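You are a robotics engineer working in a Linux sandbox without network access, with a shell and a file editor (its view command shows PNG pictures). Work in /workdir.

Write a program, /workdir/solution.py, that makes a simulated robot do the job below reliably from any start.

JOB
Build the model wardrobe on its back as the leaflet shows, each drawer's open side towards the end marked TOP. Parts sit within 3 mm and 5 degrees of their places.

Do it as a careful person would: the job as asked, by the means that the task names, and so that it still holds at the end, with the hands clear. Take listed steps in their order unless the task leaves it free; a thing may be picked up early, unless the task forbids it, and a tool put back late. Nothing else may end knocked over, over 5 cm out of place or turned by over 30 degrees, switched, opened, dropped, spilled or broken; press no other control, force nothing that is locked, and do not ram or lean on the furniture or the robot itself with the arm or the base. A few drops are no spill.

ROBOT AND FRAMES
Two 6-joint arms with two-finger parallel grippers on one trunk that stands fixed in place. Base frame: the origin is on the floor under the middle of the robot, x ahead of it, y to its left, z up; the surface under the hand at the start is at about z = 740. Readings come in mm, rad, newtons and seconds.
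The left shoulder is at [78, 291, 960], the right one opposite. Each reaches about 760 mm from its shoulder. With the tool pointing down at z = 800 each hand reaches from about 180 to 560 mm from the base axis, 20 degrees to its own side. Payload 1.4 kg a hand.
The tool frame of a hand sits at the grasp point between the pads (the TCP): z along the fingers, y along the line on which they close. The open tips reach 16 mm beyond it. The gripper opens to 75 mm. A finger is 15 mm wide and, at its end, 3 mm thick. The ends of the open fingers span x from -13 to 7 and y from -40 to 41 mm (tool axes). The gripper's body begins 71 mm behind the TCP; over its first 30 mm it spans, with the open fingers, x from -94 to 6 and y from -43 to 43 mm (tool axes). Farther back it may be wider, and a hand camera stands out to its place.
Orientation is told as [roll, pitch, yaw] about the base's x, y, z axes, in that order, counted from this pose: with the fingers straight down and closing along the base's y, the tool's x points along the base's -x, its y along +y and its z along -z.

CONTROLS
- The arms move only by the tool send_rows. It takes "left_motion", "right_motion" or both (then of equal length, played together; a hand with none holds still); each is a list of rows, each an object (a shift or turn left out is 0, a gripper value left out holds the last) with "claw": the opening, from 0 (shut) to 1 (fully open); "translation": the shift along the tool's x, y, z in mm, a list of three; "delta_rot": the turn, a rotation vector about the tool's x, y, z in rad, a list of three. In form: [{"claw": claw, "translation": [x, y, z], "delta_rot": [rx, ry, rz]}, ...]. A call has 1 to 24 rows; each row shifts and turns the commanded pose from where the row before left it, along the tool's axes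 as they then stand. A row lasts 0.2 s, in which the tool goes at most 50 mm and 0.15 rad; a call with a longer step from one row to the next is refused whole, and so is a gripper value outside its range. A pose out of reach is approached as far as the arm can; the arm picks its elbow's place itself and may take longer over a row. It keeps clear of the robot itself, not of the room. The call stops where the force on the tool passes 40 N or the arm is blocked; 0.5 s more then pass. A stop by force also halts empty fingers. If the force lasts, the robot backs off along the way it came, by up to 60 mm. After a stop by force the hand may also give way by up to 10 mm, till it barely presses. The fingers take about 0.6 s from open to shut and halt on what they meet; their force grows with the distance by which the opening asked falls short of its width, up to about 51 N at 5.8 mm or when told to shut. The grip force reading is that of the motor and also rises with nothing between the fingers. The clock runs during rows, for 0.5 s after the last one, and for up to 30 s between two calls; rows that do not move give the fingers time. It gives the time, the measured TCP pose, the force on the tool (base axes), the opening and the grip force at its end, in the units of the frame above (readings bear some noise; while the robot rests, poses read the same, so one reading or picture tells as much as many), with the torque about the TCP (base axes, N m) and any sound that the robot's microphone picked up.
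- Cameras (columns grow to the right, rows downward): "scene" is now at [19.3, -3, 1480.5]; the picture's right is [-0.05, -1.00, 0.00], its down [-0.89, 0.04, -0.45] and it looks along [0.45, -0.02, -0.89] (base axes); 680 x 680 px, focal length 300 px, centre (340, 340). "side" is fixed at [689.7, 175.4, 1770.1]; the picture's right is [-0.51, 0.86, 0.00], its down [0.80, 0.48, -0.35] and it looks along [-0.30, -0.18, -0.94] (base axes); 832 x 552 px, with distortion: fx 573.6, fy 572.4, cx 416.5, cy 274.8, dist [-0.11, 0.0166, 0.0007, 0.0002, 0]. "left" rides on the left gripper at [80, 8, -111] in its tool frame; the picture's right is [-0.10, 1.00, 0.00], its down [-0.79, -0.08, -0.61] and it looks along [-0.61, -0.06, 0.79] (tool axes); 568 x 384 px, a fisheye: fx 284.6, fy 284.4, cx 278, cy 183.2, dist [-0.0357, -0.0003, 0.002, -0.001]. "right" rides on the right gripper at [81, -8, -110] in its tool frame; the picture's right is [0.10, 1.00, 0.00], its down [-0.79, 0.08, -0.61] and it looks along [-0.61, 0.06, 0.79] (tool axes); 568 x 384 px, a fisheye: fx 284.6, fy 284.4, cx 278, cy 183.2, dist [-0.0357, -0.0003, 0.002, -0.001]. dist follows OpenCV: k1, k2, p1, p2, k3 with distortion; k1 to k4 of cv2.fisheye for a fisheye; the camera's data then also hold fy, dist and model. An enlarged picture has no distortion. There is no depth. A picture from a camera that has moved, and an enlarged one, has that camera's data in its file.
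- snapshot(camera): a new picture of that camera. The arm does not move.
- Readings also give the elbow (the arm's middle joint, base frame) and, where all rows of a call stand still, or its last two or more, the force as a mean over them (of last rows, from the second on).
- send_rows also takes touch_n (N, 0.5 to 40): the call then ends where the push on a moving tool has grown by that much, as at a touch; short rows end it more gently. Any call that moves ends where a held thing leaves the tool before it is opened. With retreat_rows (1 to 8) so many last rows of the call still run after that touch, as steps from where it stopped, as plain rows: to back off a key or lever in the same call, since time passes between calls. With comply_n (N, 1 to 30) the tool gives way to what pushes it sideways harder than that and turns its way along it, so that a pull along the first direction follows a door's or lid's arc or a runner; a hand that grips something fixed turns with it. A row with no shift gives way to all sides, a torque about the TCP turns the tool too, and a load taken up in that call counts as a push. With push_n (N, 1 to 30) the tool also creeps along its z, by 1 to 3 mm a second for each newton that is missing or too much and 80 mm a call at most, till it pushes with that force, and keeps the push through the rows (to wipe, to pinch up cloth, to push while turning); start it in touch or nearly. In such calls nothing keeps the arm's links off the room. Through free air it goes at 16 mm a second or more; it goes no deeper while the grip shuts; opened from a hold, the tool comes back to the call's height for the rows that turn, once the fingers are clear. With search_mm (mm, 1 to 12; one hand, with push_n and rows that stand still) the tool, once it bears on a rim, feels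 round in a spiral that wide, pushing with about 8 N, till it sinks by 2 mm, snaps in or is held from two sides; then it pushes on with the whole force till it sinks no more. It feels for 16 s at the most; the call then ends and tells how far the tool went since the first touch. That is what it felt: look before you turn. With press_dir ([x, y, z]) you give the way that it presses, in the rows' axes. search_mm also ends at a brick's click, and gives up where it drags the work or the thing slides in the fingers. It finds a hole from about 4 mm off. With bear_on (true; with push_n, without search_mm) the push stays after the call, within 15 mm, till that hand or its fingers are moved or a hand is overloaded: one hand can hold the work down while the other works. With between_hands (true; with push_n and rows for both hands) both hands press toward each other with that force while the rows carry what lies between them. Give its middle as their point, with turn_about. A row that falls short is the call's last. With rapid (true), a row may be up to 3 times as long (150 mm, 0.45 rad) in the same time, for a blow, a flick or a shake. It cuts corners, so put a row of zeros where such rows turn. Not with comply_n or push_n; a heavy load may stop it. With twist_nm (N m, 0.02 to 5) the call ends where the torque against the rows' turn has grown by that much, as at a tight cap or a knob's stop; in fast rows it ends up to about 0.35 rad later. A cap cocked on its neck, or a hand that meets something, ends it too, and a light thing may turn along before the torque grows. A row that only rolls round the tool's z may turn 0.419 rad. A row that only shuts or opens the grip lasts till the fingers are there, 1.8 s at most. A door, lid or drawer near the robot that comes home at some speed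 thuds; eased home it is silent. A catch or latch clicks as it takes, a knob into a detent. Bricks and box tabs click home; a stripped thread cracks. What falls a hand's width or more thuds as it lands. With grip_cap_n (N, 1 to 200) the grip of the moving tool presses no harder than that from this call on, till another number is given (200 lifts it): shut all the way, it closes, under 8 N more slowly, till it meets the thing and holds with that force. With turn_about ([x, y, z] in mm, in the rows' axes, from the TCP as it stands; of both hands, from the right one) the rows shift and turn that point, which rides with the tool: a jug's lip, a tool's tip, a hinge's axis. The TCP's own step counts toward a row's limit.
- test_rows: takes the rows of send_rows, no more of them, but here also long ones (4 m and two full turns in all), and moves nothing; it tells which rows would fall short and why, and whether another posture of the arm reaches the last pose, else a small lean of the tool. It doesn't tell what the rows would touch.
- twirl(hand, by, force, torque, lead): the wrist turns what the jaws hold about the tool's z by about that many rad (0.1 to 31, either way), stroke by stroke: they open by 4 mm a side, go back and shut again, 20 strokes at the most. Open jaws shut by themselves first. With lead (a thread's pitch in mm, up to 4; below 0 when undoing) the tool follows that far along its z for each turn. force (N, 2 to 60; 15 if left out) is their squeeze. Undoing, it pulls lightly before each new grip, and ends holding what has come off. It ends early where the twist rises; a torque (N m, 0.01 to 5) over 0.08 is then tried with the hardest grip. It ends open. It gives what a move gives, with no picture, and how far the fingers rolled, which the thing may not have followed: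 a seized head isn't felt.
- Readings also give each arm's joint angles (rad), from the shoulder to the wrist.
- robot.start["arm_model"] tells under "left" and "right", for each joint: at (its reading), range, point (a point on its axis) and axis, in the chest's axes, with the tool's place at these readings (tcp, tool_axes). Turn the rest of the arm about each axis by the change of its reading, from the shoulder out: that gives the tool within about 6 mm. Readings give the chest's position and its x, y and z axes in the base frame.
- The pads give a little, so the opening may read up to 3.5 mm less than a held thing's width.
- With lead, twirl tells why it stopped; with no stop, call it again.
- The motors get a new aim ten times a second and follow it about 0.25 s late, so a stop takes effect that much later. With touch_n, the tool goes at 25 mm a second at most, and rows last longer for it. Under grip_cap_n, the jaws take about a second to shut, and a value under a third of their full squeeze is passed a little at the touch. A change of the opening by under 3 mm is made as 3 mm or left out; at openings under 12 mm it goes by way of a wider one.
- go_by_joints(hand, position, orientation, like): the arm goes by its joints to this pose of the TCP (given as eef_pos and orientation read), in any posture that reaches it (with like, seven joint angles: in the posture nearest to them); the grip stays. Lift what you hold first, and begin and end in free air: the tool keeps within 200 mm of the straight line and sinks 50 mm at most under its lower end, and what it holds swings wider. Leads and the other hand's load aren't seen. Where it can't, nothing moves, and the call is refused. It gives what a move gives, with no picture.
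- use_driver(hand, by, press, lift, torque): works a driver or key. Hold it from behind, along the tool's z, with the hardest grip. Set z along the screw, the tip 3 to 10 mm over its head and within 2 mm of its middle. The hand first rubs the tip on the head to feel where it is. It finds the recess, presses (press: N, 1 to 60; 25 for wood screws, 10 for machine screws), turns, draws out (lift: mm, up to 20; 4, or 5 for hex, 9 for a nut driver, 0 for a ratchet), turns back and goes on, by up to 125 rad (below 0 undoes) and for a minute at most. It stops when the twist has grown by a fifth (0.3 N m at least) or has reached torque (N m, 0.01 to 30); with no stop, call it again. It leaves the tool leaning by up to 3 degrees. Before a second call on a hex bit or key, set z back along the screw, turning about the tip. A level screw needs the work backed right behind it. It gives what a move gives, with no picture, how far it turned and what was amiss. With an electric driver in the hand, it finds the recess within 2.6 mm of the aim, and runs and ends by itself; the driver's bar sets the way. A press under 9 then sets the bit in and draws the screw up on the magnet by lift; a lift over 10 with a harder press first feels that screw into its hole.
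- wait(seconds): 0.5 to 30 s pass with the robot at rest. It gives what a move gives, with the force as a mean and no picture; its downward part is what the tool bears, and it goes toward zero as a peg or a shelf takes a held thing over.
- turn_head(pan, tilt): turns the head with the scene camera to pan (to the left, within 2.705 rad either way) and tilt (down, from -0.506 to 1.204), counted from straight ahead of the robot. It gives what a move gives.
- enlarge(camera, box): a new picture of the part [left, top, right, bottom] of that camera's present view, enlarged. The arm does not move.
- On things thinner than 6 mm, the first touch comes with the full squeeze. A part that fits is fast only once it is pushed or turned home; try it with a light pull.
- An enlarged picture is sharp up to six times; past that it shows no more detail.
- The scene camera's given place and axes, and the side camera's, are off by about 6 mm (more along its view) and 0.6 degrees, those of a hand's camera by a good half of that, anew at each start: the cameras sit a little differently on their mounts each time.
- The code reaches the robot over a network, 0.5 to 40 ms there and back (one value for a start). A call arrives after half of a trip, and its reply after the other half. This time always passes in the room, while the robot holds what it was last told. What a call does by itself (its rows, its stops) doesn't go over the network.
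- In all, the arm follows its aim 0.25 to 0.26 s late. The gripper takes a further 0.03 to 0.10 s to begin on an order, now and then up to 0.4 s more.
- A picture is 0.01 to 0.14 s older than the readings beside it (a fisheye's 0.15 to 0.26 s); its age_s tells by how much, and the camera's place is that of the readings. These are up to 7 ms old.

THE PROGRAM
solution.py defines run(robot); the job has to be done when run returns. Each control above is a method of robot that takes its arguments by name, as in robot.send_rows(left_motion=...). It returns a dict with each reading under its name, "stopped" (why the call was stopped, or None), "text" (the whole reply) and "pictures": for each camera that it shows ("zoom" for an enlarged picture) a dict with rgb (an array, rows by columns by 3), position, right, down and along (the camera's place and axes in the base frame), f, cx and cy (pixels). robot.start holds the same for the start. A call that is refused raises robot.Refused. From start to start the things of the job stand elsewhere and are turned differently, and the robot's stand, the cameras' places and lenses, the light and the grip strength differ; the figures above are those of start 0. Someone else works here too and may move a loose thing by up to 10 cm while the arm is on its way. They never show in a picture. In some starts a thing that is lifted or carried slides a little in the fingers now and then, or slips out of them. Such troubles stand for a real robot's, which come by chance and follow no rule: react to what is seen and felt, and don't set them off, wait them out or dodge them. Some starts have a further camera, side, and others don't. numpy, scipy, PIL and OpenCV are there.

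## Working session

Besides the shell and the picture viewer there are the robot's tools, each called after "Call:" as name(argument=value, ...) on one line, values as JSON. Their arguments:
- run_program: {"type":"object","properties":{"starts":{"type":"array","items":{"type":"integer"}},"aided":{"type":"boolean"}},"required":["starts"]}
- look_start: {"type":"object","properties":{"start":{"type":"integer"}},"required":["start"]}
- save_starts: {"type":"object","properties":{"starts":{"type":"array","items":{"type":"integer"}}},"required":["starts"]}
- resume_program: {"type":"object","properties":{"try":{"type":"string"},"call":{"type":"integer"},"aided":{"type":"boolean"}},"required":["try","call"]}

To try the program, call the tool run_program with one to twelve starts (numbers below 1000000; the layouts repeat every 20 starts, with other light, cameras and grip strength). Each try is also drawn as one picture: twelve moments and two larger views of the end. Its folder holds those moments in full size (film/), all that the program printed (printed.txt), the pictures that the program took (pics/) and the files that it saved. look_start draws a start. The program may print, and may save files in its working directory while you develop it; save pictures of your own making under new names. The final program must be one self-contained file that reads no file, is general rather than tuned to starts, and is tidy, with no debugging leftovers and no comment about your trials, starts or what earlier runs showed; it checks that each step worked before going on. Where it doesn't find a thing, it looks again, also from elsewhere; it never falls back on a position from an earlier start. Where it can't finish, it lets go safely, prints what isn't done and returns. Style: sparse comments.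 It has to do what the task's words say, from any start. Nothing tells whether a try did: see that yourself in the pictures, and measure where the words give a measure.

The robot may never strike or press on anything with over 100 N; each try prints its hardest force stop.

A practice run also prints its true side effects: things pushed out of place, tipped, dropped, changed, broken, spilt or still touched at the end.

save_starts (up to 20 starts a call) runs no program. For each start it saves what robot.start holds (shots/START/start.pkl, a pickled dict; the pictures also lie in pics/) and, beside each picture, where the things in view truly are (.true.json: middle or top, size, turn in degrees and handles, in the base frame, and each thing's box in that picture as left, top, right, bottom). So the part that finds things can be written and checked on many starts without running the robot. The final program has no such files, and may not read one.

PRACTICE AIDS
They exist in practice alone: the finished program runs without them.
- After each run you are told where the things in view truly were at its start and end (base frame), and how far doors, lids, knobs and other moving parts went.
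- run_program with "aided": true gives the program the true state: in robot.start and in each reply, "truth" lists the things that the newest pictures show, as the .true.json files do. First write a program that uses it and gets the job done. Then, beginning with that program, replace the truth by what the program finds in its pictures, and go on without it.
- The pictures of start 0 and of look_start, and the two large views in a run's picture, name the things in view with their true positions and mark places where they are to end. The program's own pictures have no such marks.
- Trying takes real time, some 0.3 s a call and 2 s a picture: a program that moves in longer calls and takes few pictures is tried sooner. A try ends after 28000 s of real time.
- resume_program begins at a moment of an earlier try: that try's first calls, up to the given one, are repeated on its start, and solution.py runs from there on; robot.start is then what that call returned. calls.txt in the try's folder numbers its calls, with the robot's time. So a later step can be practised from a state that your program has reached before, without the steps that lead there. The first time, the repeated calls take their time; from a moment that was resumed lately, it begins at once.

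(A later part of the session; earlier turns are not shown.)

```bash
cd /workdir && grep -n "^class \|^def \|    def " src/b_vision.py src/a_geom.py | head -90; sed -n '/^class Fit/,/^def /p' src/b_vision.py; cat dev/devtools.py | head -120
```

```text
src/b_vision.py:5:def camera_pose(picture):
src/b_vision.py:15:class View:
src/b_vision.py:18:    def __init__(self, picture, frame):
src/b_vision.py:24:    def project(self, points):
src/b_vision.py:28:    def inside(self, uv, margin=4):
src/b_vision.py:31:    def colours(self, uv):
src/b_vision.py:38:    def halved(self):
src/b_vision.py:43:    def covered(self, bodies):
src/b_vision.py:52:class Probes:
src/b_vision.py:55:    def __init__(self, view, wanted, bodies, reach):
src/b_vision.py:61:    def scatter(self, wanted, bodies):
src/b_vision.py:95:    def scan(self):
src/b_vision.py:108:    def linearise(self, frames):
src/b_vision.py:128:    def match(self, shift, width):
src/b_vision.py:136:def nudge(frames, step):
src/b_vision.py:141:def search(views, wanted, bodies, spread, rng, reach=40):
src/b_vision.py:175:class Fit:
src/b_vision.py:178:    def __init__(self, views, wanted, bodies, spread, prior=None, widths=((3.0, 2.0, 1.4), (1.2, 0.8, 0.7))):
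src/b_vision.py:201:    def count(self, body=None, view=None):
src/b_vision.py:204:    def tried(self, body):
src/b_vision.py:207:    def support(self, body=None, view=None):
src/b_vision.py:212:    def worth(self):
src/b_vision.py:217:def edge_field(rgb, free):
src/b_vision.py:225:class Survey:
src/b_vision.py:228:    def __init__(self, views, region, known, cell):
src/b_vision.py:235:    def plane(self, z):
src/b_vision.py:249:    def template(bodies):
src/b_vision.py:264:    def spot(self, root, bodies, count, yaws):
src/b_vision.py:293:class Rummage:
src/b_vision.py:296:    def __init__(self, before, after, unsure, ruled_out, half, rng):
src/b_vision.py:316:    def seen_from(self, view, centres, turns, image, blur):
src/b_vision.py:325:        def lookup(P):
src/b_vision.py:332:    def score(self, views, centres, turns, blur):
src/b_vision.py:349:    def guesses(self, floor, count):
src/b_vision.py:363:    def spot(self, views, floor, count):
src/a_geom.py:18:def pose(t=(0, 0, 0), r=(0, 0, 0)):
src/a_geom.py:25:def flat(x, y, z, yaw=0.0):
src/a_geom.py:29:def inv(T):
src/a_geom.py:36:def apply(T, P):
src/a_geom.py:40:def rotvec(R):
src/a_geom.py:44:def twist(T):
src/a_geom.py:48:def heading(T):
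src/a_geom.py:52:def wrap(a):
src/a_geom.py:56:def shifted(T, d):
src/a_geom.py:62:def offset(A, B):
src/a_geom.py:67:def moved(T, d):
src/a_geom.py:73:def blend(A, B, s):
src/a_geom.py:79:def unit(v):
src/a_geom.py:83:def sigma(t, r):
src/a_geom.py:90:def box(x0, x1, y0, y1, z0, z1):
src/a_geom.py:94:def runs_of(flags):
src/a_geom.py:99:class Shape:
src/a_geom.py:102:    def __init__(self, solids, holes=(), drawn=True):
src/a_geom.py:110:    def carve(self, solids, holes):
src/a_geom.py:140:    def outline(self, eye):
src/a_geom.py:144:class Rod(Shape):
src/a_geom.py:147:    def __init__(self, length, radius):
src/a_geom.py:153:    def outline(self, eye):
src/a_geom.py:156:        def point(x, angle):
src/a_geom.py:167:class Lines(Shape):
src/a_geom.py:170:    def __init__(self, edges):
src/a_geom.py:175:class Frame:
src/a_geom.py:178:    def __init__(self, local, parent=None, shape=None, name=""):
src/a_geom.py:182:    def world(self):
src/a_geom.py:185:    def chain(self):
src/a_geom.py:188:    def put(self, world):
src/a_geom.py:191:    def hang_on(self, parent):
src/a_geom.py:197:def crosses(boxes, origin, rays):
src/a_geom.py:209:def hidden(eye, points, bodies):
src/a_geom.py:223:def skin(boxes, pitch):
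src/a_geom.py:232:def box_distance(points, boxes):
src/a_geom.py:237:def clearance(points, margins, bodies, limit=10.0):
class Fit:
    """Least squares on the edges, each frame of spread tied to its prior pose."""

    def __init__(self, views, wanted, bodies, spread, prior=None, widths=((3.0, 2.0, 1.4), (1.2, 0.8, 0.7))):
        self.views, self.frames = views, list(spread)
        frames = self.frames
        prior = {f: f.local.copy() for f in frames} | (prior or {})
        tie = 1 / np.concatenate(list(spread.values())) ** 2
        for stage in widths:
            self.probes = [p for p in (Probes(v, wanted, bodies, 3 * stage[0] + 2) for v in views) if len(p.local)]
            for width in np.repeat(stage, 2):
                H = np.diag(tie)
                g = -tie * np.concatenate([twist(inv(prior[f]) @ f.local) for f in frames])
                for probes in self.probes:
                    shift, J = probes.linearise(frames)
                    miss, worth = probes.match(shift, width)
                    weight = worth / (0.3 ** 2 + probes.crowd * 0.15 ** 2)
                    H += J.T @ (J * weight[:, None])
                    g += J.T @ (weight * miss)
                nudge(frames, np.linalg.solve(H, g))
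        self.tally = {}
        for probes in self.probes:
            miss, worth = probes.match(probes.linearise([])[0], 1.0)
            for body, rows in probes.members.items():
                self.tally[probes.view, body] = np.array([((np.abs(miss[rows]) < 1) & (worth[rows] > 0.1)).sum(), len(rows)])

    def count(self, body=None, view=None):
        return sum((n for (v, b), n in self.tally.items() if body in (None, b) and view in (None, v)), np.zeros(2))

    def tried(self, body):
        return self.count(body)[1]

    def support(self, body=None, view=None):
        """The share of probes that found their edge, and how many did."""
        found, tried = self.count(body, view)
        return found / max(tried, 1), found

    def worth(self):
        found, tried = self.count()
        return 2 * found - tried


def edge_field(rgb, free):


import os, pickle, time
np.set_printoptions(suppress=True, precision=2, linewidth=220, legacy="1.25")
class Dev:
    def __init__(s): s.f=None; s.n=0; s.t0=time.time(); s.calls=0; s.save=True; s.zooms=0; s.miss=np.zeros(6); s.opts={}; s.drops=[]; s.fuse=s.reshut=None; s.rng=np.random.default_rng(); s.skipped=set(); s.dropped=False
    def log(s,*a):
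        if s.f is None: s.f=open('log.txt','a',buffering=1)
        print('%4d %4.0f %3.0f'%(s.calls,time.time()-s.t0,time.process_time()),*[round(float(x),2) if isinstance(x,(float,np.floating)) else np.round(x,2) if isinstance(x,tuple) else x for x in a],file=s.f)
    def draw(s,view,fit):
        im=view.picture['rgb'][:,:,::-1].copy()
        for p in fit.probes:
            if p.view is view:
                shift=p.linearise([])[0]; miss,worth=p.match(shift,1.0)
                for uv,m,w in zip(p.uv+shift[:,None]*p.normal,miss,worth):
                    cv2.circle(im,tuple(np.round(uv*16).astype(int)),14,(0,255,0) if abs(m)<1 and w>0.1 else (0,0,255),-1,cv2.LINE_AA,4)
        return cv2.resize(im,(im.shape[1]*680//im.shape[0],680))
    def before(s,bench,arm,points,suspects,learn):
        s.held=arm.held.local if arm.held else None
        if s.save: s.dump((bench,arm,points,suspects,learn,s.zooms),'st%04d.pkl'%(s.calls+2),True)
    def moved(s,arm,target):
        s.miss=offset(target,arm.read)*[1,1,1,57.3,57.3,57.3]
    def observed(s,bench,arm,fit,top,own,guess):
        d=offset(guess,arm.hand.local)*[1,1,1,57.3,57.3,57.3]
        s.log('   obs top %.2f/%d own %.2f/%d'%(*fit.support(view=top),*fit.support(view=own)),'held %.2f/%d'%fit.support(arm.held) if arm.held else '','dh',d.round(1),(twist(inv(s.held)@arm.held.local)*[1,1,1,57.3,57.3,57.3]).round(1) if arm.held else '','motor',s.miss.round(1))
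        if s.save: cv2.imwrite('o%04d.jpg'%s.calls,np.hstack([s.draw(top,fit),s.draw(own,fit)]),[cv2.IMWRITE_JPEG_QUALITY,80])
    def shown(s,fit,view,k=''):
        if s.save: cv2.imwrite('i%04d%s.jpg'%(s.calls,k),s.draw(view,fit),[cv2.IMWRITE_JPEG_QUALITY,80])
    def dump(s,what,path,light=False):
        class P(pickle.Pickler):
            def persistent_id(_,o):
                if isinstance(o,Counted): return 'robot'
                if light and isinstance(o,View): return 'robot'
                if isinstance(o,Freedom):
                    for k,v in globals().items():
                        if o is v and k.isupper(): return k
                if isinstance(o,Shape):
                    for k,v in SHAPES.items():
                        if v is o: return 'S'+k
                if isinstance(o,type) and globals().get(o.__name__) is o and o.__module__==Dev.__module__: return o.__name__
        with open(path,'wb') as f: P(f).dump(what)
    def sabotage(s,kw):
        job=getattr(s,'job',None)
        if job is None: return
        (key,rows),=kw.items(); arm=job.bench.arms[key.startswith('right')]
        if s.reshut is arm: rows[0].setdefault('claw',0); s.reshut=None
        if not arm.held or arm.held.step not in s.drops: return
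        if s.fuse is None: s.fuse=int(s.rng.integers(*s.opts.get('fuse',[5,36]))); s.log('FUSE',s.fuse)
        for i,row in enumerate(rows):
            s.fuse-=np.linalg.norm(row['translation'])>2
            if s.fuse<=0:
                row['claw']=min((arm.held_width+9)/75,1); s.fuse=None; s.drops.remove(arm.held.step); s.log('DROP',arm.held.name,i,len(rows))
                if i+2<len(rows): rows[i+2]['claw']=0; del rows[i+5:]; s.cut=True
                else: s.reshut=arm
                s.dropped=True
                return
    def checkpoint(s,job,tag):
        s.job=job
        if s.opts.get('skip') and 4<tag[0]<17 and job.setbacks[tag[0]]>7 and not any(a.held for a in job.bench.arms):
            s.log('SKIP',tag[0]); s.skipped.add(tag[0]); job.target=None
            for p in job.bench.parts+job.bench.missing:
                if p.step==tag[0]: p.step=None
        s.dump(job,'ck%04d.pkl'%s.calls); s.log('CHECKPOINT',tag)
    def load(s,path,robot):
        class U(pickle.Unpickler):
            def persistent_load(_,k): return robot if k=='robot' else globals()[k] if k in globals() else SHAPES[k[1:]]
        job=U(open(path,'rb')).load()
        return job
dev=Dev()
class Counted:
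    def __init__(s,robot): s._r=robot; s.start=robot.start; s.Refused=robot.Refused
    def __getattr__(s,k):
        f=getattr(s._r,k)
        def call(**kw):
            if k=='send_rows': dev.sabotage(kw)
            dev.calls+=1; dev.zooms+=k=='enlarge'; r=f(**kw); s.last=r
            if r.get('stopped'): dev.log('STOPPED',r['stopped'])
            snd=[l for l in r.get('text','').split('\n') if 'sound' in l.lower() or 'hear' in l.lower()]
            if snd: dev.log('SOUND',snd)
            return r
        return call
_open=Job.open_steps
Job.open_steps=lambda self:[k for k in _open(self) if k not in dev.skipped]
_note=Arm.note
def _noted(self,reply):
    _note(self,reply)
    if dev.dropped:
        dev.dropped=False; self.anchor(reply); self.adrift=False
        self.send([],0,rest=3)
        raise Trouble('(dev) dropped')
Arm.note=_noted
_run=run
def run(robot):
    import traceback,json
    import resource,signal
    def late(*a): print('WATCHDOG'); dev.log('WATCHDOG',''.join(traceback.format_stack()[-6:])); os._exit(0)
    signal.signal(signal.SIGALRM,late); signal.alarm(CFG.get('limit',3000))
    resource.setrlimit(resource.RLIMIT_DATA,(int(1.0e9),)*2)
    robot=Counted(robot); cfg=CFG; dev.opts=cfg
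    for k,drops in enumerate(cfg.get('drops',[])):
        try: os.mkdir('/tmp/slot_%s_%d'%(cfg['tag'],k))
        except FileExistsError: continue
        dev.drops=list(drops); dev.log('DROPS',drops); break
    try:
        if cfg.get('resume') and robot.start['time']>1:
            dev.calls=int(cfg['resume'][-8:-4]); job=dev.load(cfg['resume'],robot); job.build(); job.finish()
        else: _run(robot)
    except BaseException as e:
        dev.log(traceback.format_exc()); print('CRASH',repr(e)[:300])
    dev.log('END rss',resource.getrusage(0).ru_maxrss//1000)
```

```bash
cd /workdir && cat dev/lib.py dev/ev.sh dev/ends.py; ls runs; python3 dev/ends.py runs/028_start50 runs/028_start51 runs/028_start54 runs/028_start48 2>&1 | tail -3
```

```text
import json,glob,sys,pickle,time
import numpy as np,cv2
np.set_printoptions(suppress=True,precision=2,linewidth=200)
for _f in sorted(glob.glob('/workdir/src/*.py')): exec(compile(open(_f).read(),_f,'exec'))
def loadpic(f):
    c=json.load(open(f.replace('.png','.json'))); c['rgb']=cv2.imread(f)[:,:,::-1].copy()
    for k in('position','right','down','along'): c[k]=np.array(c[k])
    return c
def overlay(view,wanted,bodies,scale=1):
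    im=cv2.resize(np.clip(view.rgb,0,255).astype(np.uint8)[:,:,::-1],None,fx=scale,fy=scale,interpolation=cv2.INTER_CUBIC).copy()
    p=Probes(view,wanted,bodies,4)
    if len(p.local):
        miss,worth=p.match(np.zeros(len(p.local)),1.0)
        for uv,m,w in zip(p.uv,miss,worth):
            c=(0,255,0) if abs(m)<1 and w>0.1 else (0,0,255)
            cv2.circle(im,tuple(np.round(((uv+0.5)*scale-0.5)*16).astype(int)),16,c,-1,cv2.LINE_AA,4)
    return im
def montage(ims,cols,path,size=None):
    size=size or max(max(i.shape[:2]) for i in ims); rows=-(-len(ims)//cols)
    W=np.zeros((rows*size,cols*size,3),np.uint8)
    for i,im in enumerate(ims):
        k=size/max(im.shape[:2]); im=cv2.resize(im,None,fx=k,fy=k,interpolation=cv2.INTER_AREA)
        W[(i//cols)*size:(i//cols)*size+im.shape[0],(i%cols)*size:(i%cols)*size+im.shape[1]]=im
    cv2.imwrite(path,W)
def plot(series,path,cols=2,w=700,h=220):
    """series: list of (title,[y or (x,y) arrays])"""
    rows=-(-len(series)//cols); W=np.full((rows*h,cols*w,3),255,np.uint8); C=[(200,0,0),(0,150,0),(0,0,220),(0,140,200),(150,0,150),(100,100,100)]
    for i,(title,ys) in enumerate(series):
        ys=[(np.array(y[0],float),np.array(y[1],float)) if isinstance(y,tuple) else (np.arange(len(y)),np.array(y,float)) for y in ys]
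        x0,x1=min(np.nanmin(x) for x,y in ys),max(np.nanmax(x) for x,y in ys); y0,y1=min(np.nanmin(y) for x,y in ys),max(np.nanmax(y) for x,y in ys)
        ox,oy=(i%cols)*w,(i//cols)*h
        cv2.rectangle(W,(ox+50,oy+18),(ox+w-8,oy+h-16),(180,180,180))
        for k,(x,y) in enumerate(ys):
            ok=np.isfinite(y); P=np.c_[ox+50+(x[ok]-x0)/(x1-x0+1e-9)*(w-58),oy+h-16-(y[ok]-y0)/(y1-y0+1e-9)*(h-34)].astype(np.int32)
            cv2.polylines(W,[P],False,C[k%6],1,cv2.LINE_AA)
            for p in P: cv2.circle(W,tuple(p),2,C[k%6],-1)
        for t,p in((title,(ox+55,oy+13)),(f'{y1:.3g}',(ox+2,oy+26)),(f'{y0:.3g}',(ox+2,oy+h-16)),(f'{x0:.3g}',(ox+50,oy+h-3)),(f'{x1:.3g}',(ox+w-45,oy+h-3))): cv2.putText(W,t,p,0,0.42,(0,0,0),1,cv2.LINE_AA)
    cv2.imwrite(path,W)
class _Dev:
    def __getattr__(s,k): return lambda *a,**kw: None
dev=_Dev()
def loadst(path,robot=None):
    class U(pickle.Unpickler):
        def persistent_load(_,k): return robot if k=='robot' else globals()[k] if k in globals() else SHAPES[k[1:]]
    return U(open(path,'rb')).load()
def scatter(panels,path,cols=3,w=460,h=300,grid=5):
    rows=-(-len(panels)//cols); W=np.full((rows*h,cols*w,3),255,np.uint8); C=[(200,0,0),(0,150,0),(0,0,220),(0,140,200),(150,0,150),(100,100,100),(200,200,0),(0,0,0)]
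    for i,(t,x,y,c,xl,yl) in enumerate(panels):
        ox,oy=(i%cols)*w,(i//cols)*h; X=lambda v:int(ox+10+(v-xl[0])/(xl[1]-xl[0])*(w-20)); Y=lambda v:int(oy+h-10-(v-yl[0])/(yl[1]-yl[0])*(h-20))
        for g in np.arange(-40,40)*grid:
            if yl[0]<=g<=yl[1]: cv2.line(W,(X(xl[0]),Y(g)),(X(xl[1]),Y(g)),(220,220,220) if g else (0,0,0))
        if xl[0]<0<xl[1]: cv2.line(W,(X(0),Y(yl[0])),(X(0),Y(yl[1])),(0,0,0))
        for a,b,k in zip(np.clip(x,*xl),np.clip(y,*yl),c): cv2.circle(W,(X(a),Y(b)),2,C[int(k)%8],-1)
        cv2.putText(W,f'{t} x{xl} y{yl}',(ox+12,oy+20),0,0.45,(0,0,0))
    cv2.imwrite(path,W)
class Replay:
    """A robot that hands out the saved pictures of a run from call n on."""
    def __init__(s,run,n): s.run,s.n=run,n
    def enlarge(s,**kw):
        f=sorted(glob.glob(s.run+'/pics/*_zoom.png'),key=lambda f:int(f.split('/')[-1].split('_')[0]))[s.n]; s.n+=1
        return {'pictures':{'zoom':loadpic(f)}}
def replay(run,n,off=0):
    """Redo the observation that ended with call n; gives bench, arm, views, fit."""
    robot=Replay(run,0); bench,arm,points,suspects,learn,robot.n=loadst('%s/st%04d.pkl'%(run,n),robot)
    def overhead(points):
        pic=robot.enlarge()['pictures']['zoom']; bench.head.local=camera_pose(pic); return View(pic,bench.eye)
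    bench.overhead=overhead
    fit=bench.observe(arm,points,suspects,learn)
    return bench,arm,[p.view for p in fit.probes],fit
def zoom(run,call):
    fs=sorted(glob.glob(run+'/pics/*_zoom.png'),key=lambda f:int(f.split('/')[-1].split('_')[0]))
    calls=[int(l.split()[0]) for l in open(run+'/calls.txt') if 'enlarge' in l]
    calls=calls[-len(fs):]
    return fs[int(np.argmin(np.abs(np.array(calls)-call)))]
#!/bin/bash
for r in "$@"; do echo == $r; grep -E "TROUBLE|UNSEATED|GONE|PASS|identify|ANCHOR|END|DROP |SHOVE|SKIP|Trace|WATCH" /workdir/runs/$r/log.txt | grep -v "(dev)" | sed 's/; the commanded.*//; s/left hand out of reach, approached as far as the arm can: //; s/right hand out of reach, approached as far as the arm can: //; s/  */ /g' | cut -d' ' -f1,2,4- | cut -c1-${W:-150}; done
import sys; sys.path.insert(0,'/workdir/dev')
from lib import *
ims=[]
for r in sys.argv[1:]:
    run='/workdir/runs/'+r
    fs=sorted(glob.glob(run+'/pics/*_zoom.png'),key=lambda f:int(f.split('/')[-1].split('_')[0]))
    im=cv2.imread(fs[-2]); cv2.putText(im,r,(5,24),0,.8,(0,0,255),2); ims.append(im)
montage(ims,4,'/tmp/a.png',420)
024_start18
024_start19
024_start22
024_start49
026_start20
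026_start23
026_start24
026_start69
027_start41
027_start45
027_start47
027_start89
028_start48
028_start50
028_start51
028_start54
    im=cv2.imread(fs[-2]); cv2.putText(im,r,(5,24),0,.8,(0,0,255),2); ims.append(im)
                  ~~^^^^
IndexError: list index out of range
```

```bash
cd /workdir && python3 dev/ends.py 028_start50 028_start51 028_start54 028_start48; grep -h "settle door" runs/028_*/log.txt; W=120 dev/ev.sh 028_start48 028_start50 028_start51 028_start54
```

```text
1098 1756 204 settle door [  0.98 108.  ] [ 0.18  0.32 -0.34 -0.17 -0.    0.09]
1173 1871 218 settle door [  0.99 125.  ] [-0.33 -1.34 -0.52  0.34  0.03 -0.05]
1196 1869 199 settle door [  1. 104.] [ 0.45  1.08  0.06 -0.04 -0.03  0.12]
1249 1955 205 settle door [  1. 115.] [-0.17 -2.17 -0.04  0.35  0.01  0.09]
1613 2354 237 settle door [ 0.98 95.  ] [-0.79  1.19  0.17 -0.27 -0.01  0.05]
1700 2475 245 settle door [  0.99 122.  ] [ 1.46 -2.11 -0.05  0.42 -0.11  0.03]
== 028_start48
 503 79 TROUBLE the rail doesn't find its slot 
1105 1661 TROUBLE the drawer is not where it was 
1123 1694 identify drawer 0.90/196 1.00/47 [ 450.45 -448.63 758.42 0.24 127.09 127.16]
1151 1735 TROUBLE there is no clear way for the hand 
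1163 1770 TROUBLE the right arm can't go that way 
1175 1806 TROUBLE the right arm can't go that way 
1187 1839 TROUBLE the right arm can't go that way 
1199 1873 TROUBLE the right arm can't go that way 
1211 1907 TROUBLE the right arm can't go that way 
1223 1941 TROUBLE the right arm can't go that way 
1255 1989 END rss 271
== 028_start50
1109 1772 TROUBLE the hand camera's picture doesn't match the bench 
1180 1880 END rss 266
== 028_start51
 898 139 TROUBLE the hand camera's picture doesn't match the bench 
1044 1582 TROUBLE the hand camera's picture doesn't match the bench 
1151 1775 TROUBLE the door doesn't go down 
1256 1965 END rss 279
== 028_start54
 217 53 TROUBLE the right arm stopped in row 13 (right hand): the held thing left the tool
 237 65 identify roof 1.00/119 0.79/62 [412.52 -6.45 755.26 -0.08 -0.04 42.78]
1315 1895 TROUBLE the door doesn't go down 
1412 2031 TROUBLE the door doesn't go down 
1707 2483 END rss 266
```

View /tmp/a.png

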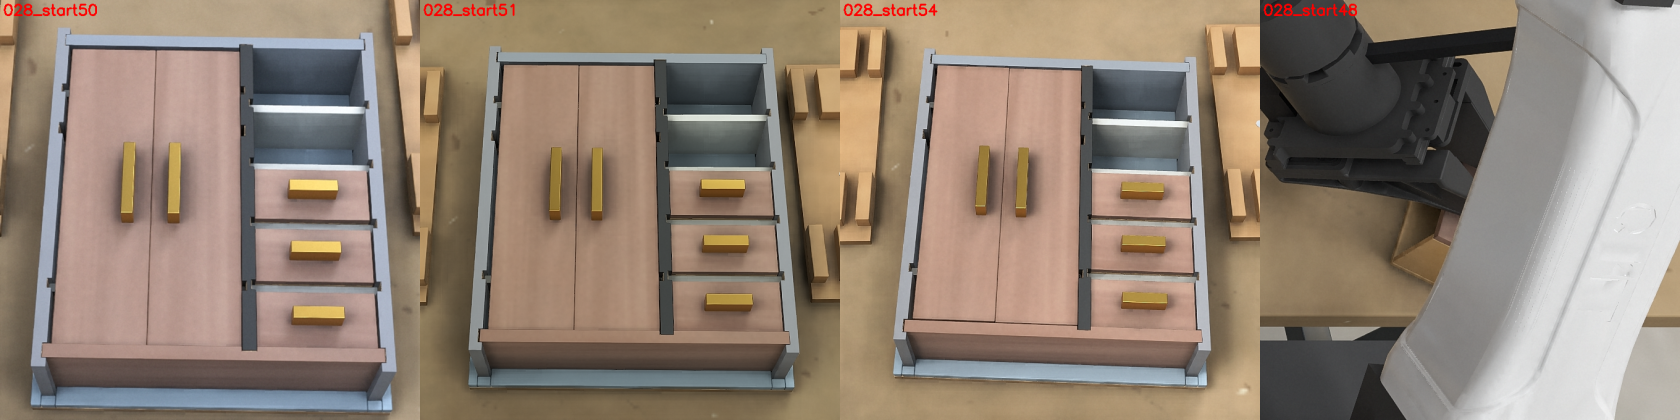

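```bash
cd /workdir && sed -n 1,124p src/c_model.py
```

```text
# ---------------------------------------------------------------- the kit

TABLE = 740.0
BED, DECK, RIM, SHELF_HEIGHT = 8.0, 14.5, 75.9, 52.6
THICK, THIN, PLAY, SLOT = 8.85, 5.7, 1.05, 3.0
SIDE_Y, END_X, DIVIDER_Y = 107.63, 114.68, -22.0
LONG_X, SHORT_X, RAIL_X, RAIL_Z = (-70.1, 75.1), (-69.05, -25.05, 19.05, 65.1), 43.1, 44.0


def slotted(length, slots):
    holes = [box(x - (w + PLAY) / 2, x + (w + PLAY) / 2, s * (THICK / 2 - SLOT), s * THICK, z - BED, RIM)
             for x, w, s, z in slots]
    return Shape([box(-length / 2, length / 2, -THICK / 2, THICK / 2, 0, RIM - BED)], holes)


def shelf(length):
    return Shape([box(-length / 2, length / 2, -THIN / 2, THIN / 2, 0, SHELF_HEIGHT)])


def hanging_slots(side):
    return [(x, THIN, side, DECK) for x in LONG_X] + [(RAIL_X, 8.0, side, RAIL_Z)]


def drawer_slots(side):
    return [(x, THIN, side, DECK) for x in SHORT_X]


def end_slots(side):
    return [(x, THICK, side, 0) for x in (-END_X, END_X)]


def rack(gaps):
    solids = [box(-108, 108, -77, 77, 0, 7.5)] + [box(s * 51.4, s * 94.9, -77, 77, 7.5, 21.1) for s in (-1, 1)]
    return Shape(solids, [box(-200, 200, y - w / 2 - 0.6, y + w / 2 + 0.6, 7.5, 99) for y, w in gaps])


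GROOVE = 5.05
SHAPES = {
    "back": Shape([box(-132, 132, -119, 119, 0, DECK)],
                  [box(-125.8, 125.8, y - GROOVE, y + GROOVE, BED, 99) for y in (-SIDE_Y, SIDE_Y)]
                  + [box(x - GROOVE, x + GROOVE, -SIDE_Y, SIDE_Y, BED, 99) for x in (-END_X, END_X)]
                  + [box(-END_X, END_X, DIVIDER_Y - GROOVE, DIVIDER_Y + GROOVE, BED, 99)]),
    "hanging side": slotted(250, end_slots(-1) + hanging_slots(-1)),
    "drawer side": slotted(250, end_slots(1) + drawer_slots(1)),
    "floor": slotted(211.5, [(DIVIDER_Y, THICK, -1, 0)]),
    "roof": slotted(211.5, [(DIVIDER_Y, THICK, 1, 0)]),
    "divider": slotted(225.4, hanging_slots(1) + drawer_slots(-1)),
    "rail": Rod(125.6, 4.0),
    "long shelf": shelf(125.6),
    "short shelf": shelf(81.5),
    "drawer": Shape([box(-37.55, 37.55, -18.25, 18.25, 0, 58.2), box(-15.9, 15.9, -3.75, 3.75, 58.2, 72.2)],
                    [box(-33.8, 33.8, -15.0, 99, 3, 52.6)]),
    "door": Shape([box(-109.55, 109.55, -29.55, 29.55, 0, 5.3), box(-26.1, 26.1, -18.5, -10.8, 5.3, 21.7)]),
    "left rack": rack([(-60, THICK), (-20, THICK), (20, THICK), (60, THIN)]),
    "right rack": rack([(60, THICK), (20, THICK), (-20, THIN), (-60, THIN)]),
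    "stand": Shape([box(-45, 45, -12, 12, 0, 5.4)] + [box(s * 33.2, s * 43, -12, 12, 5.4, 23.7) for s in (-1, 1)],
                   [box(-99, 99, -5, 5, 18, 99)]),
}

RACKED = {
    "left rack": [("hanging side", 0, -60, 8), ("floor", 0, -20, 8), ("roof", 0, 20, 8),
                  ("long shelf", -76, 60, 8), ("long shelf", 76, 60, 8)],
    "right rack": [("divider", 0, 60, 8), ("drawer side", 0, 20, 8)]
                  + [("short shelf", x, y, 8) for x in (-73, 73) for y in (-20, -60)],
    "stand": [("rail", 0, 0, 18)],
}
HANDLES = {"drawer": 14.0, "door": 16.4}
REVERSIBLE = ("rail", "long shelf", "short shelf")
BETWEEN = REVERSIBLE + ("drawer",)
SIDES = ("hanging side", "drawer side")
WALLS = SIDES + ("roof", "floor", "divider")


def block(name):
    """The middle and the half sizes of a part, less its handle."""
    low, high = SHAPES[name].hull - [[0], [HANDLES.get(name, 0)]] * UP
    return (low + high) / 2, (high - low) / 2


# The leaflet's steps. Places are in the back panel's frame, whose x points to the end marked TOP.
HANGING_Y, DRAWER_Y = (SIDE_Y + DIVIDER_Y) / 2, (DIVIDER_Y - SIDE_Y) / 2
ACROSS = 90 * DEG
STEPS = ([("hanging side", flat(0, SIDE_Y, BED)), ("drawer side", flat(0, -SIDE_Y, BED)),
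          ("roof", flat(END_X, 0, BED, ACROSS)), ("floor", flat(-END_X, 0, BED, ACROSS)),
          ("divider", flat(0, DIVIDER_Y, BED)), ("rail", flat(RAIL_X, HANGING_Y, RAIL_Z, ACROSS))]
         + [("long shelf", flat(x, HANGING_Y, DECK, ACROSS)) for x in LONG_X[::-1]]
         + [("short shelf", flat(x, DRAWER_Y, DECK, ACROSS)) for x in SHORT_X[::-1]]
         + [("drawer", flat(x, DRAWER_Y, DECK, -ACROSS)) for x in (-3.0, -47.05, -91.1)]
         + [("door", flat(0, HANGING_Y + s * 30.2, DECK + SHELF_HEIGHT + 0.4, (1 - s) * ACROSS)) for s in (-1, 1)])


# ---------------------------------------------------------------- the robot's own shape

OPEN = 75.0
PLINTH = Shape([box(-100, 151, -470, 470, 700, 895)], drawn=False)
# Slices of a finger: from z, to z, farthest x, thickness.
FINGER = [(16, 6, -13, 5), (6, -4, -21, 7.5), (-4, -14, -30, 11), (-14, -19, -35, 13), (-19, -24, -41, 15),
          (-24, -36, -56, 19), (-36, -48, -80, 23), (-48, -64, -95, 25)]
WRIST = [box(-95, 7, -42, 42, -85, -58), box(-73, -15, -29, 29, -190, -85),
         box(-15, 64, -8, 8, -124, -110), box(66, 100, -17, 17, -130, -98)]
LINKS = [(pose(), [box(-35, 299, -36, 36, -35, 35)]),
         (pose(r=(0, 0.24, 0)), [box(-30, 45, -37, 37, -30, 84), box(45, 200, -24, 24, 34, 84), box(200, 272, -30, 30, 30, 88)]),
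         (pose(), [box(-30, 30, -30, 30, -100, 0), box(30, 65, -30, 30, -104, -44)])]
FINGERTIPS = Lines([np.array(edge) * [1, s, 1] for s in (-1, 1) for edge in (
    [(7, 40, 16), (5.1, 46, -8.5)], [(5.1, 46, -8.5), (5, 53, -25)],
    [(7, 37.5, 16), (-4.5, 37.5, 15.9)], [(-4.5, 37.5, 15.9), (-33.2, 37.5, -20)])])


def fingers(gap):
    return [box(x, 7, s * gap / 2, s * (gap / 2 + t), z0, z1) for z0, z1, x, t in FINGER for s in (-1, 1)]


@functools.cache
def hand_shape(gap):
    return Shape([b + [[-1.5], [1.5]] for b in fingers(gap) + WRIST], drawn=False)


@functools.cache
def hand_skin(gap):
    """Points on the hand, and the room that each of them needs."""
    fine, coarse = skin(fingers(gap)[:10], 6), skin(fingers(gap)[10:] + [b + [[-6], [6]] for b in WRIST], 16)
    return np.r_[fine, coarse], np.r_[np.full(len(fine), 1.0), np.full(len(coarse), 8.0)]
```

```bash
cd /workdir && for p in "50 1109" "51 898" "51 1044"; do set -- $p; echo == $p; awk -v n=$2 '$1>n-14 && $1<=n' runs/028_start$1/log.txt | cut -c1-220; done; python3 - <<'E'
import cv2,numpy as np
ims=[cv2.imread(f'/workdir/runs/028_start{a}/o{b:04d}.jpg') for a,b in((50,1109),(51,898),(51,1044))]
cv2.imwrite('/tmp/a.png',np.vstack([cv2.resize(i,(1130,510)) for i in ims]))
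E
```

```text
== 50 1109
1098 1755 204       improve door 2306.0 2316.0 [ 0.01 -0.01 -0.16  0.02  0.11 -0.  ]
1098 1755 204    obs top 0.94/1440 own 0.94/1013  dh [ 0.  -0.  -0.  -0.1  0.   0.1]  motor [ 0.4  2.1  2.6  0.3 -0.1  0.1]
1098 1756 204 settle door [  0.98 108.  ] [ 0.18  0.32 -0.34 -0.17 -0.    0.09]
1102 1761 205       improve hanging side 1552.0 1550.0 [-0.    0.    0.    0.02 -0.    0.  ]
1102 1762 205       improve drawer side 1552.0 1552.0 [-0.01 -0.01  0.    0.01  0.    0.  ]
1102 1762 205 built 1.00/184 0.96/128 1.00/116 1.00/51 1.00/57 0.94/78 0.97/168 1.00/65 1.00/25 1.00/26 0.96/24 1.00/35 1.00/129 1.00/89 1.00/85 1.00/61
1103 1763 205 CHECKPOINT [16  0]
1103 1763 206 PLAN door left 7.23 [70.64  0.   18.23] [ 0.34  0.   -0.94] [0. 1. 0.]
1107 1770 206       improve  134.0 138.0 [ 0.06 -0.   -0.81 -0.27 -0.42 -0.17]
1107 1770 206       improve door 134.0 238.0 [ 12.69 -11.5    0.01  -0.01  -0.     2.51]
1107 1770 206       improve  238.0 250.0 [-0.11  0.06  0.29  0.12  0.11  0.1 ]
1107 1770 207       improve door 238.0 290.0 [9.26 1.3  0.01 0.01 0.   0.63]
1107 1770 207    obs top 0.69/538 own 0.50/186  dh [-1.1 -0.8  1.8  0.9  0.1  0.4]  motor [ 1.1 -0.4  2.6 -0.1 -0.3  0.1]
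1109 1772 207 TROUBLE the hand camera's picture doesn't match the bench 
1109 1772 207 CHECKPOINT [16  1]
== 51 898
 887 1326 137       improve drawer 1817.0 1802.0 [ 0.79  0.23  0.26  0.25 -0.75  0.07]
 887 1326 137    obs top 0.93/1170 own 0.90/819  dh [ 0.  -0.3 -0.3  0.2  0.  -0.1]  motor [-0.2 -1.4  1.4 -0.6 -0.2 -0.2]
 887 1326 137 settle drawer [ 0.97 70.  ] [-0.56 -0.72  0.88 -0.09  0.   -0.01]
 891 1332 138       improve hanging side 1489.0 1487.0 [ 0.07 -0.04 -0.14 -0.05 -0.01 -0.01]
 891 1332 138       improve drawer side 1489.0 1478.0 [-0.   -0.01  0.   -0.01  0.    0.  ]
 891 1332 138 built 1.00/165 1.00/119 0.98/105 1.00/102 1.00/91 0.91/123 0.94/167 0.98/57 1.00/21 1.00/63 1.00/63 0.78/49 1.00/81
 892 1333 138 CHECKPOINT [13  0]
 892 1333 138 PLAN drawer right 3.38 [ 4.02 -0.   78.13] [-0.34  0.   -0.94] [-0. -1.  0.]
 896 1339 139       improve  -7.0 30.0 [-0.5  -1.36  1.78  1.33 -0.01  0.31]
 896 1339 139       improve drawer 30.0 38.0 [ -4.37 -23.62  -0.     0.    -0.     2.82]
 896 1339 139       improve  30.0 0.0 [-1.07  2.51  3.16 -1.96 -0.49  0.01]
 896 1339 139       improve drawer 30.0 66.0 [  0.77 -27.35  -0.02   0.01  -0.     3.23]
 896 1339 139    obs top 0.64/209 own 0.40/53  dh [-0.1 -5.5  2.5  2.6  0.2  0.2]  motor [ 0.1 -0.1  1.  -0.1  0.3 -0.1]
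 898 1341 139 TROUBLE the hand camera's picture doesn't match the bench 
 898 1341 139 CHECKPOINT [13  1]
== 51 1044
1034 1557 167    obs top 0.81/79 own 0.82/330  dh [-0.1 -0.2  0.3  0.3 -0.2 -0. ]  motor [ 0.2 -0.8  0.5  0.1  0.1  0.3]
1034 1557 167 pick door 0 [  0.92 142.  ] [-0.12  0.97 -0.61 -0.41  0.1  -0.24]
1036 1559 167 gripped 7.2
1040 1564 167       improve door 389.0 388.0 [-0.03 -0.01  0.02  0.14  0.02  0.01]
1040 1564 167    obs top 0.80/84 own 0.86/389 held 0.93/138 dh [ 0.8 -0.6 -0.4  0.  -0.1  0.2] [-0.6  0.1  0.4  0.4 -0.4  0.1] motor [-0.6 -1.  -1.1 -0.5 -0.4  0.3]
1040 1564 167 lifted [  0.93 138.  ] [ 0.67  0.08  0.39  0.39 -0.09 -0.02]
1044 1577 170       improve  540.0 730.0 [-0.83 -1.61 -0.87  0.36 -0.67 -0.39]
1044 1578 171       improve back 730.0 730.0 [-0.    0.11  0.01 -0.    0.    0.  ]
1044 1578 171       improve hanging side 730.0 752.0 [ 0.15  0.14 -0.27  0.08 -0.01 -0.  ]
1044 1579 172       improve divider 752.0 758.0 [-0.35 -0.15 -0.02 -0.    0.23 -0.09]
1044 1579 172       improve drawer side 752.0 743.0 [ 0.17 -0.18 -0.28 -0.07 -0.02  0.  ]
1044 1579 173       improve door 752.0 739.0 [-0.02 -0.01  0.03  0.05  0.04 -0.  ]
1044 1580 173       improve  752.0 942.0 [-0.46 -9.21  5.41 -1.12  0.59  1.11]
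1044 1581 174       improve back 942.0 989.0 [-0.   -0.04 -0.   -0.    0.   -0.01]
1044 1581 174       improve hanging side 989.0 992.0 [-0.04  0.12 -0.06 -0.01 -0.    0.01]
1044 1582 175       improve divider 989.0 945.0 [ 0.5   0.07 -4.41  0.14  0.76  0.04]
1044 1582 175       improve drawer side 989.0 963.0 [ 0.09 -0.05 -0.2  -0.03 -0.    0.01]
1044 1582 175    obs top 0.91/1388 own 0.36/341 held 0.82/110 dh [ -3.5 -12.   10.4  -0.3  -2.4   2. ] [ 0.   0.   0.  -0.2 -0.3  0. ] motor [-0.6 -1.  -1.1 -0.5 -0.4  0.3]
1044 1582 175 TROUBLE the hand camera's picture doesn't match the bench 
1044 1582 175 CHECKPOINT [15  1][ WARN:0@0.013] global loadsave.cpp:275 findDecoder imread_('/workdir/runs/028_start50/o1109.jpg'): can't open/read file: check file path/integrity
[ WARN:0@0.013] global loadsave.cpp:275 findDecoder imread_('/workdir/runs/028_start51/o0898.jpg'): can't open/read file: check file path/integrity
Traceback (most recent call last):
  File "<stdin>", line 3, in <module>
cv2.error: OpenCV(4.12.0) /io/opencv/modules/imgproc/src/resize.cpp:4208: error: (-215:Assertion failed) !ssize.empty() in function 'resize'
```

View /tmp/a.png

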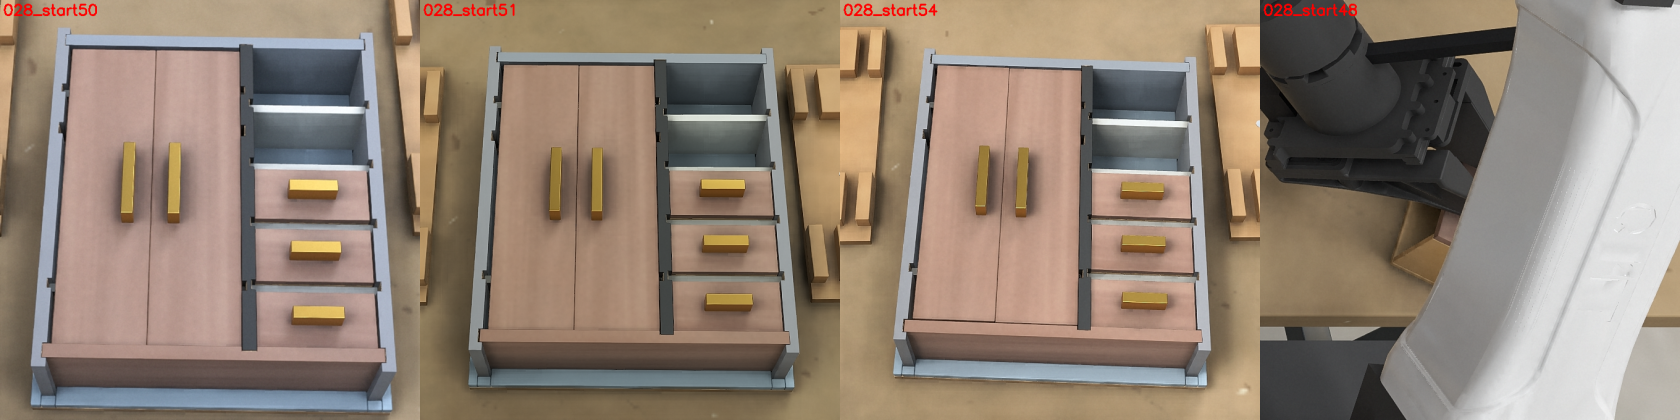

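```bash
cd /workdir && python3 - <<'E'
import cv2,numpy as np
ims=[cv2.imread(f'/workdir/runs/028_start{a}/o{b:04d}.jpg') for a,b in((50,1107),(51,896),(51,1044))]
cv2.imwrite('/tmp/a.png',np.vstack([cv2.resize(i,(1130,510)) for i in ims]))
E
awk '$1>=1044 && $1<=1075' runs/028_start51/log.txt | grep -v improve | cut -c1-200; sed -n 1040,1046p runs/028_start51/calls.txt | cut -c1-200
```

```text
1044 1582 175    obs top 0.91/1388 own 0.36/341 held 0.82/110 dh [ -3.5 -12.   10.4  -0.3  -2.4   2. ] [ 0.   0.   0.  -0.2 -0.3  0. ] motor [-0.6 -1.  -1.1 -0.5 -0.4  0.3]
1044 1582 175 TROUBLE the hand camera's picture doesn't match the bench 
1044 1582 175 CHECKPOINT [15  1]
1050 1606 177 built 0.99/175 1.00/120 0.99/107 1.00/102 0.93/85 0.95/128 0.99/163 1.00/57 1.00/21 1.00/22 0.78/18 0.71/45 1.00/81 1.00/56 1.00/76
1051 1607 177 CHECKPOINT [15  0]
1054 1618 180    obs top 0.94/1397 own 0.95/896 held 1.00/128 dh [-1.3  2.1 -1.4  0.1  0.1  0. ] [ 2.3  0.   1.5  0.1 -7.6  0.4] motor [-0.6 -1.  -1.1 -0.5 -0.4  0.3]
1054 1618 180 hover [ 35.79 -22.25   5.96  33.85 -14.25  31.18]
1064 1635 180    obs top 0.94/1368 own 0.93/873 held 0.99/129 dh [ 1.5 -1.9  0.1 -0.2 -0.1  0.1] [ 0.1 -0.1  0.2  0.1 -0.8  0. ] motor [ 0.2  0.9 -4.4 -3.7 -1.  -0.8]
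1064 1635 180 line up [ 6 10 20] [ 9.33  1.15  7.02  8.67 -0.57 18.65] [-0.22 -0.    0.12  0.  ] [ 1.5 -0.4 -1.1]
1073 1644 181    obs top 0.94/1365 own 0.95/948 held 0.99/128 dh [-0.3 -0.  -0.4  0.  -0.1  0. ] [ 0.1 -0.   0.  -0.3 -0.1 -0. ] motor [-0.7  1.2 -0.8 -2.3 -1.4 -0.2]
1073 1644 181 line up [ 6 10 20] [ 6.77  3.36  7.43  5.85  2.93 23.12] [-0.23 -0.    0.13  0.  ] [ 0.4  0.4 -1.3]
1040 1230.4 s enlarge
1041 1238.2 s send_rows
1042 1239.9 s send_rows
1043 1240.0 s enlarge
1044 1240.0 s enlarge
1045 1247.0 s send_rows
1046 1248.5 s send_rows
```

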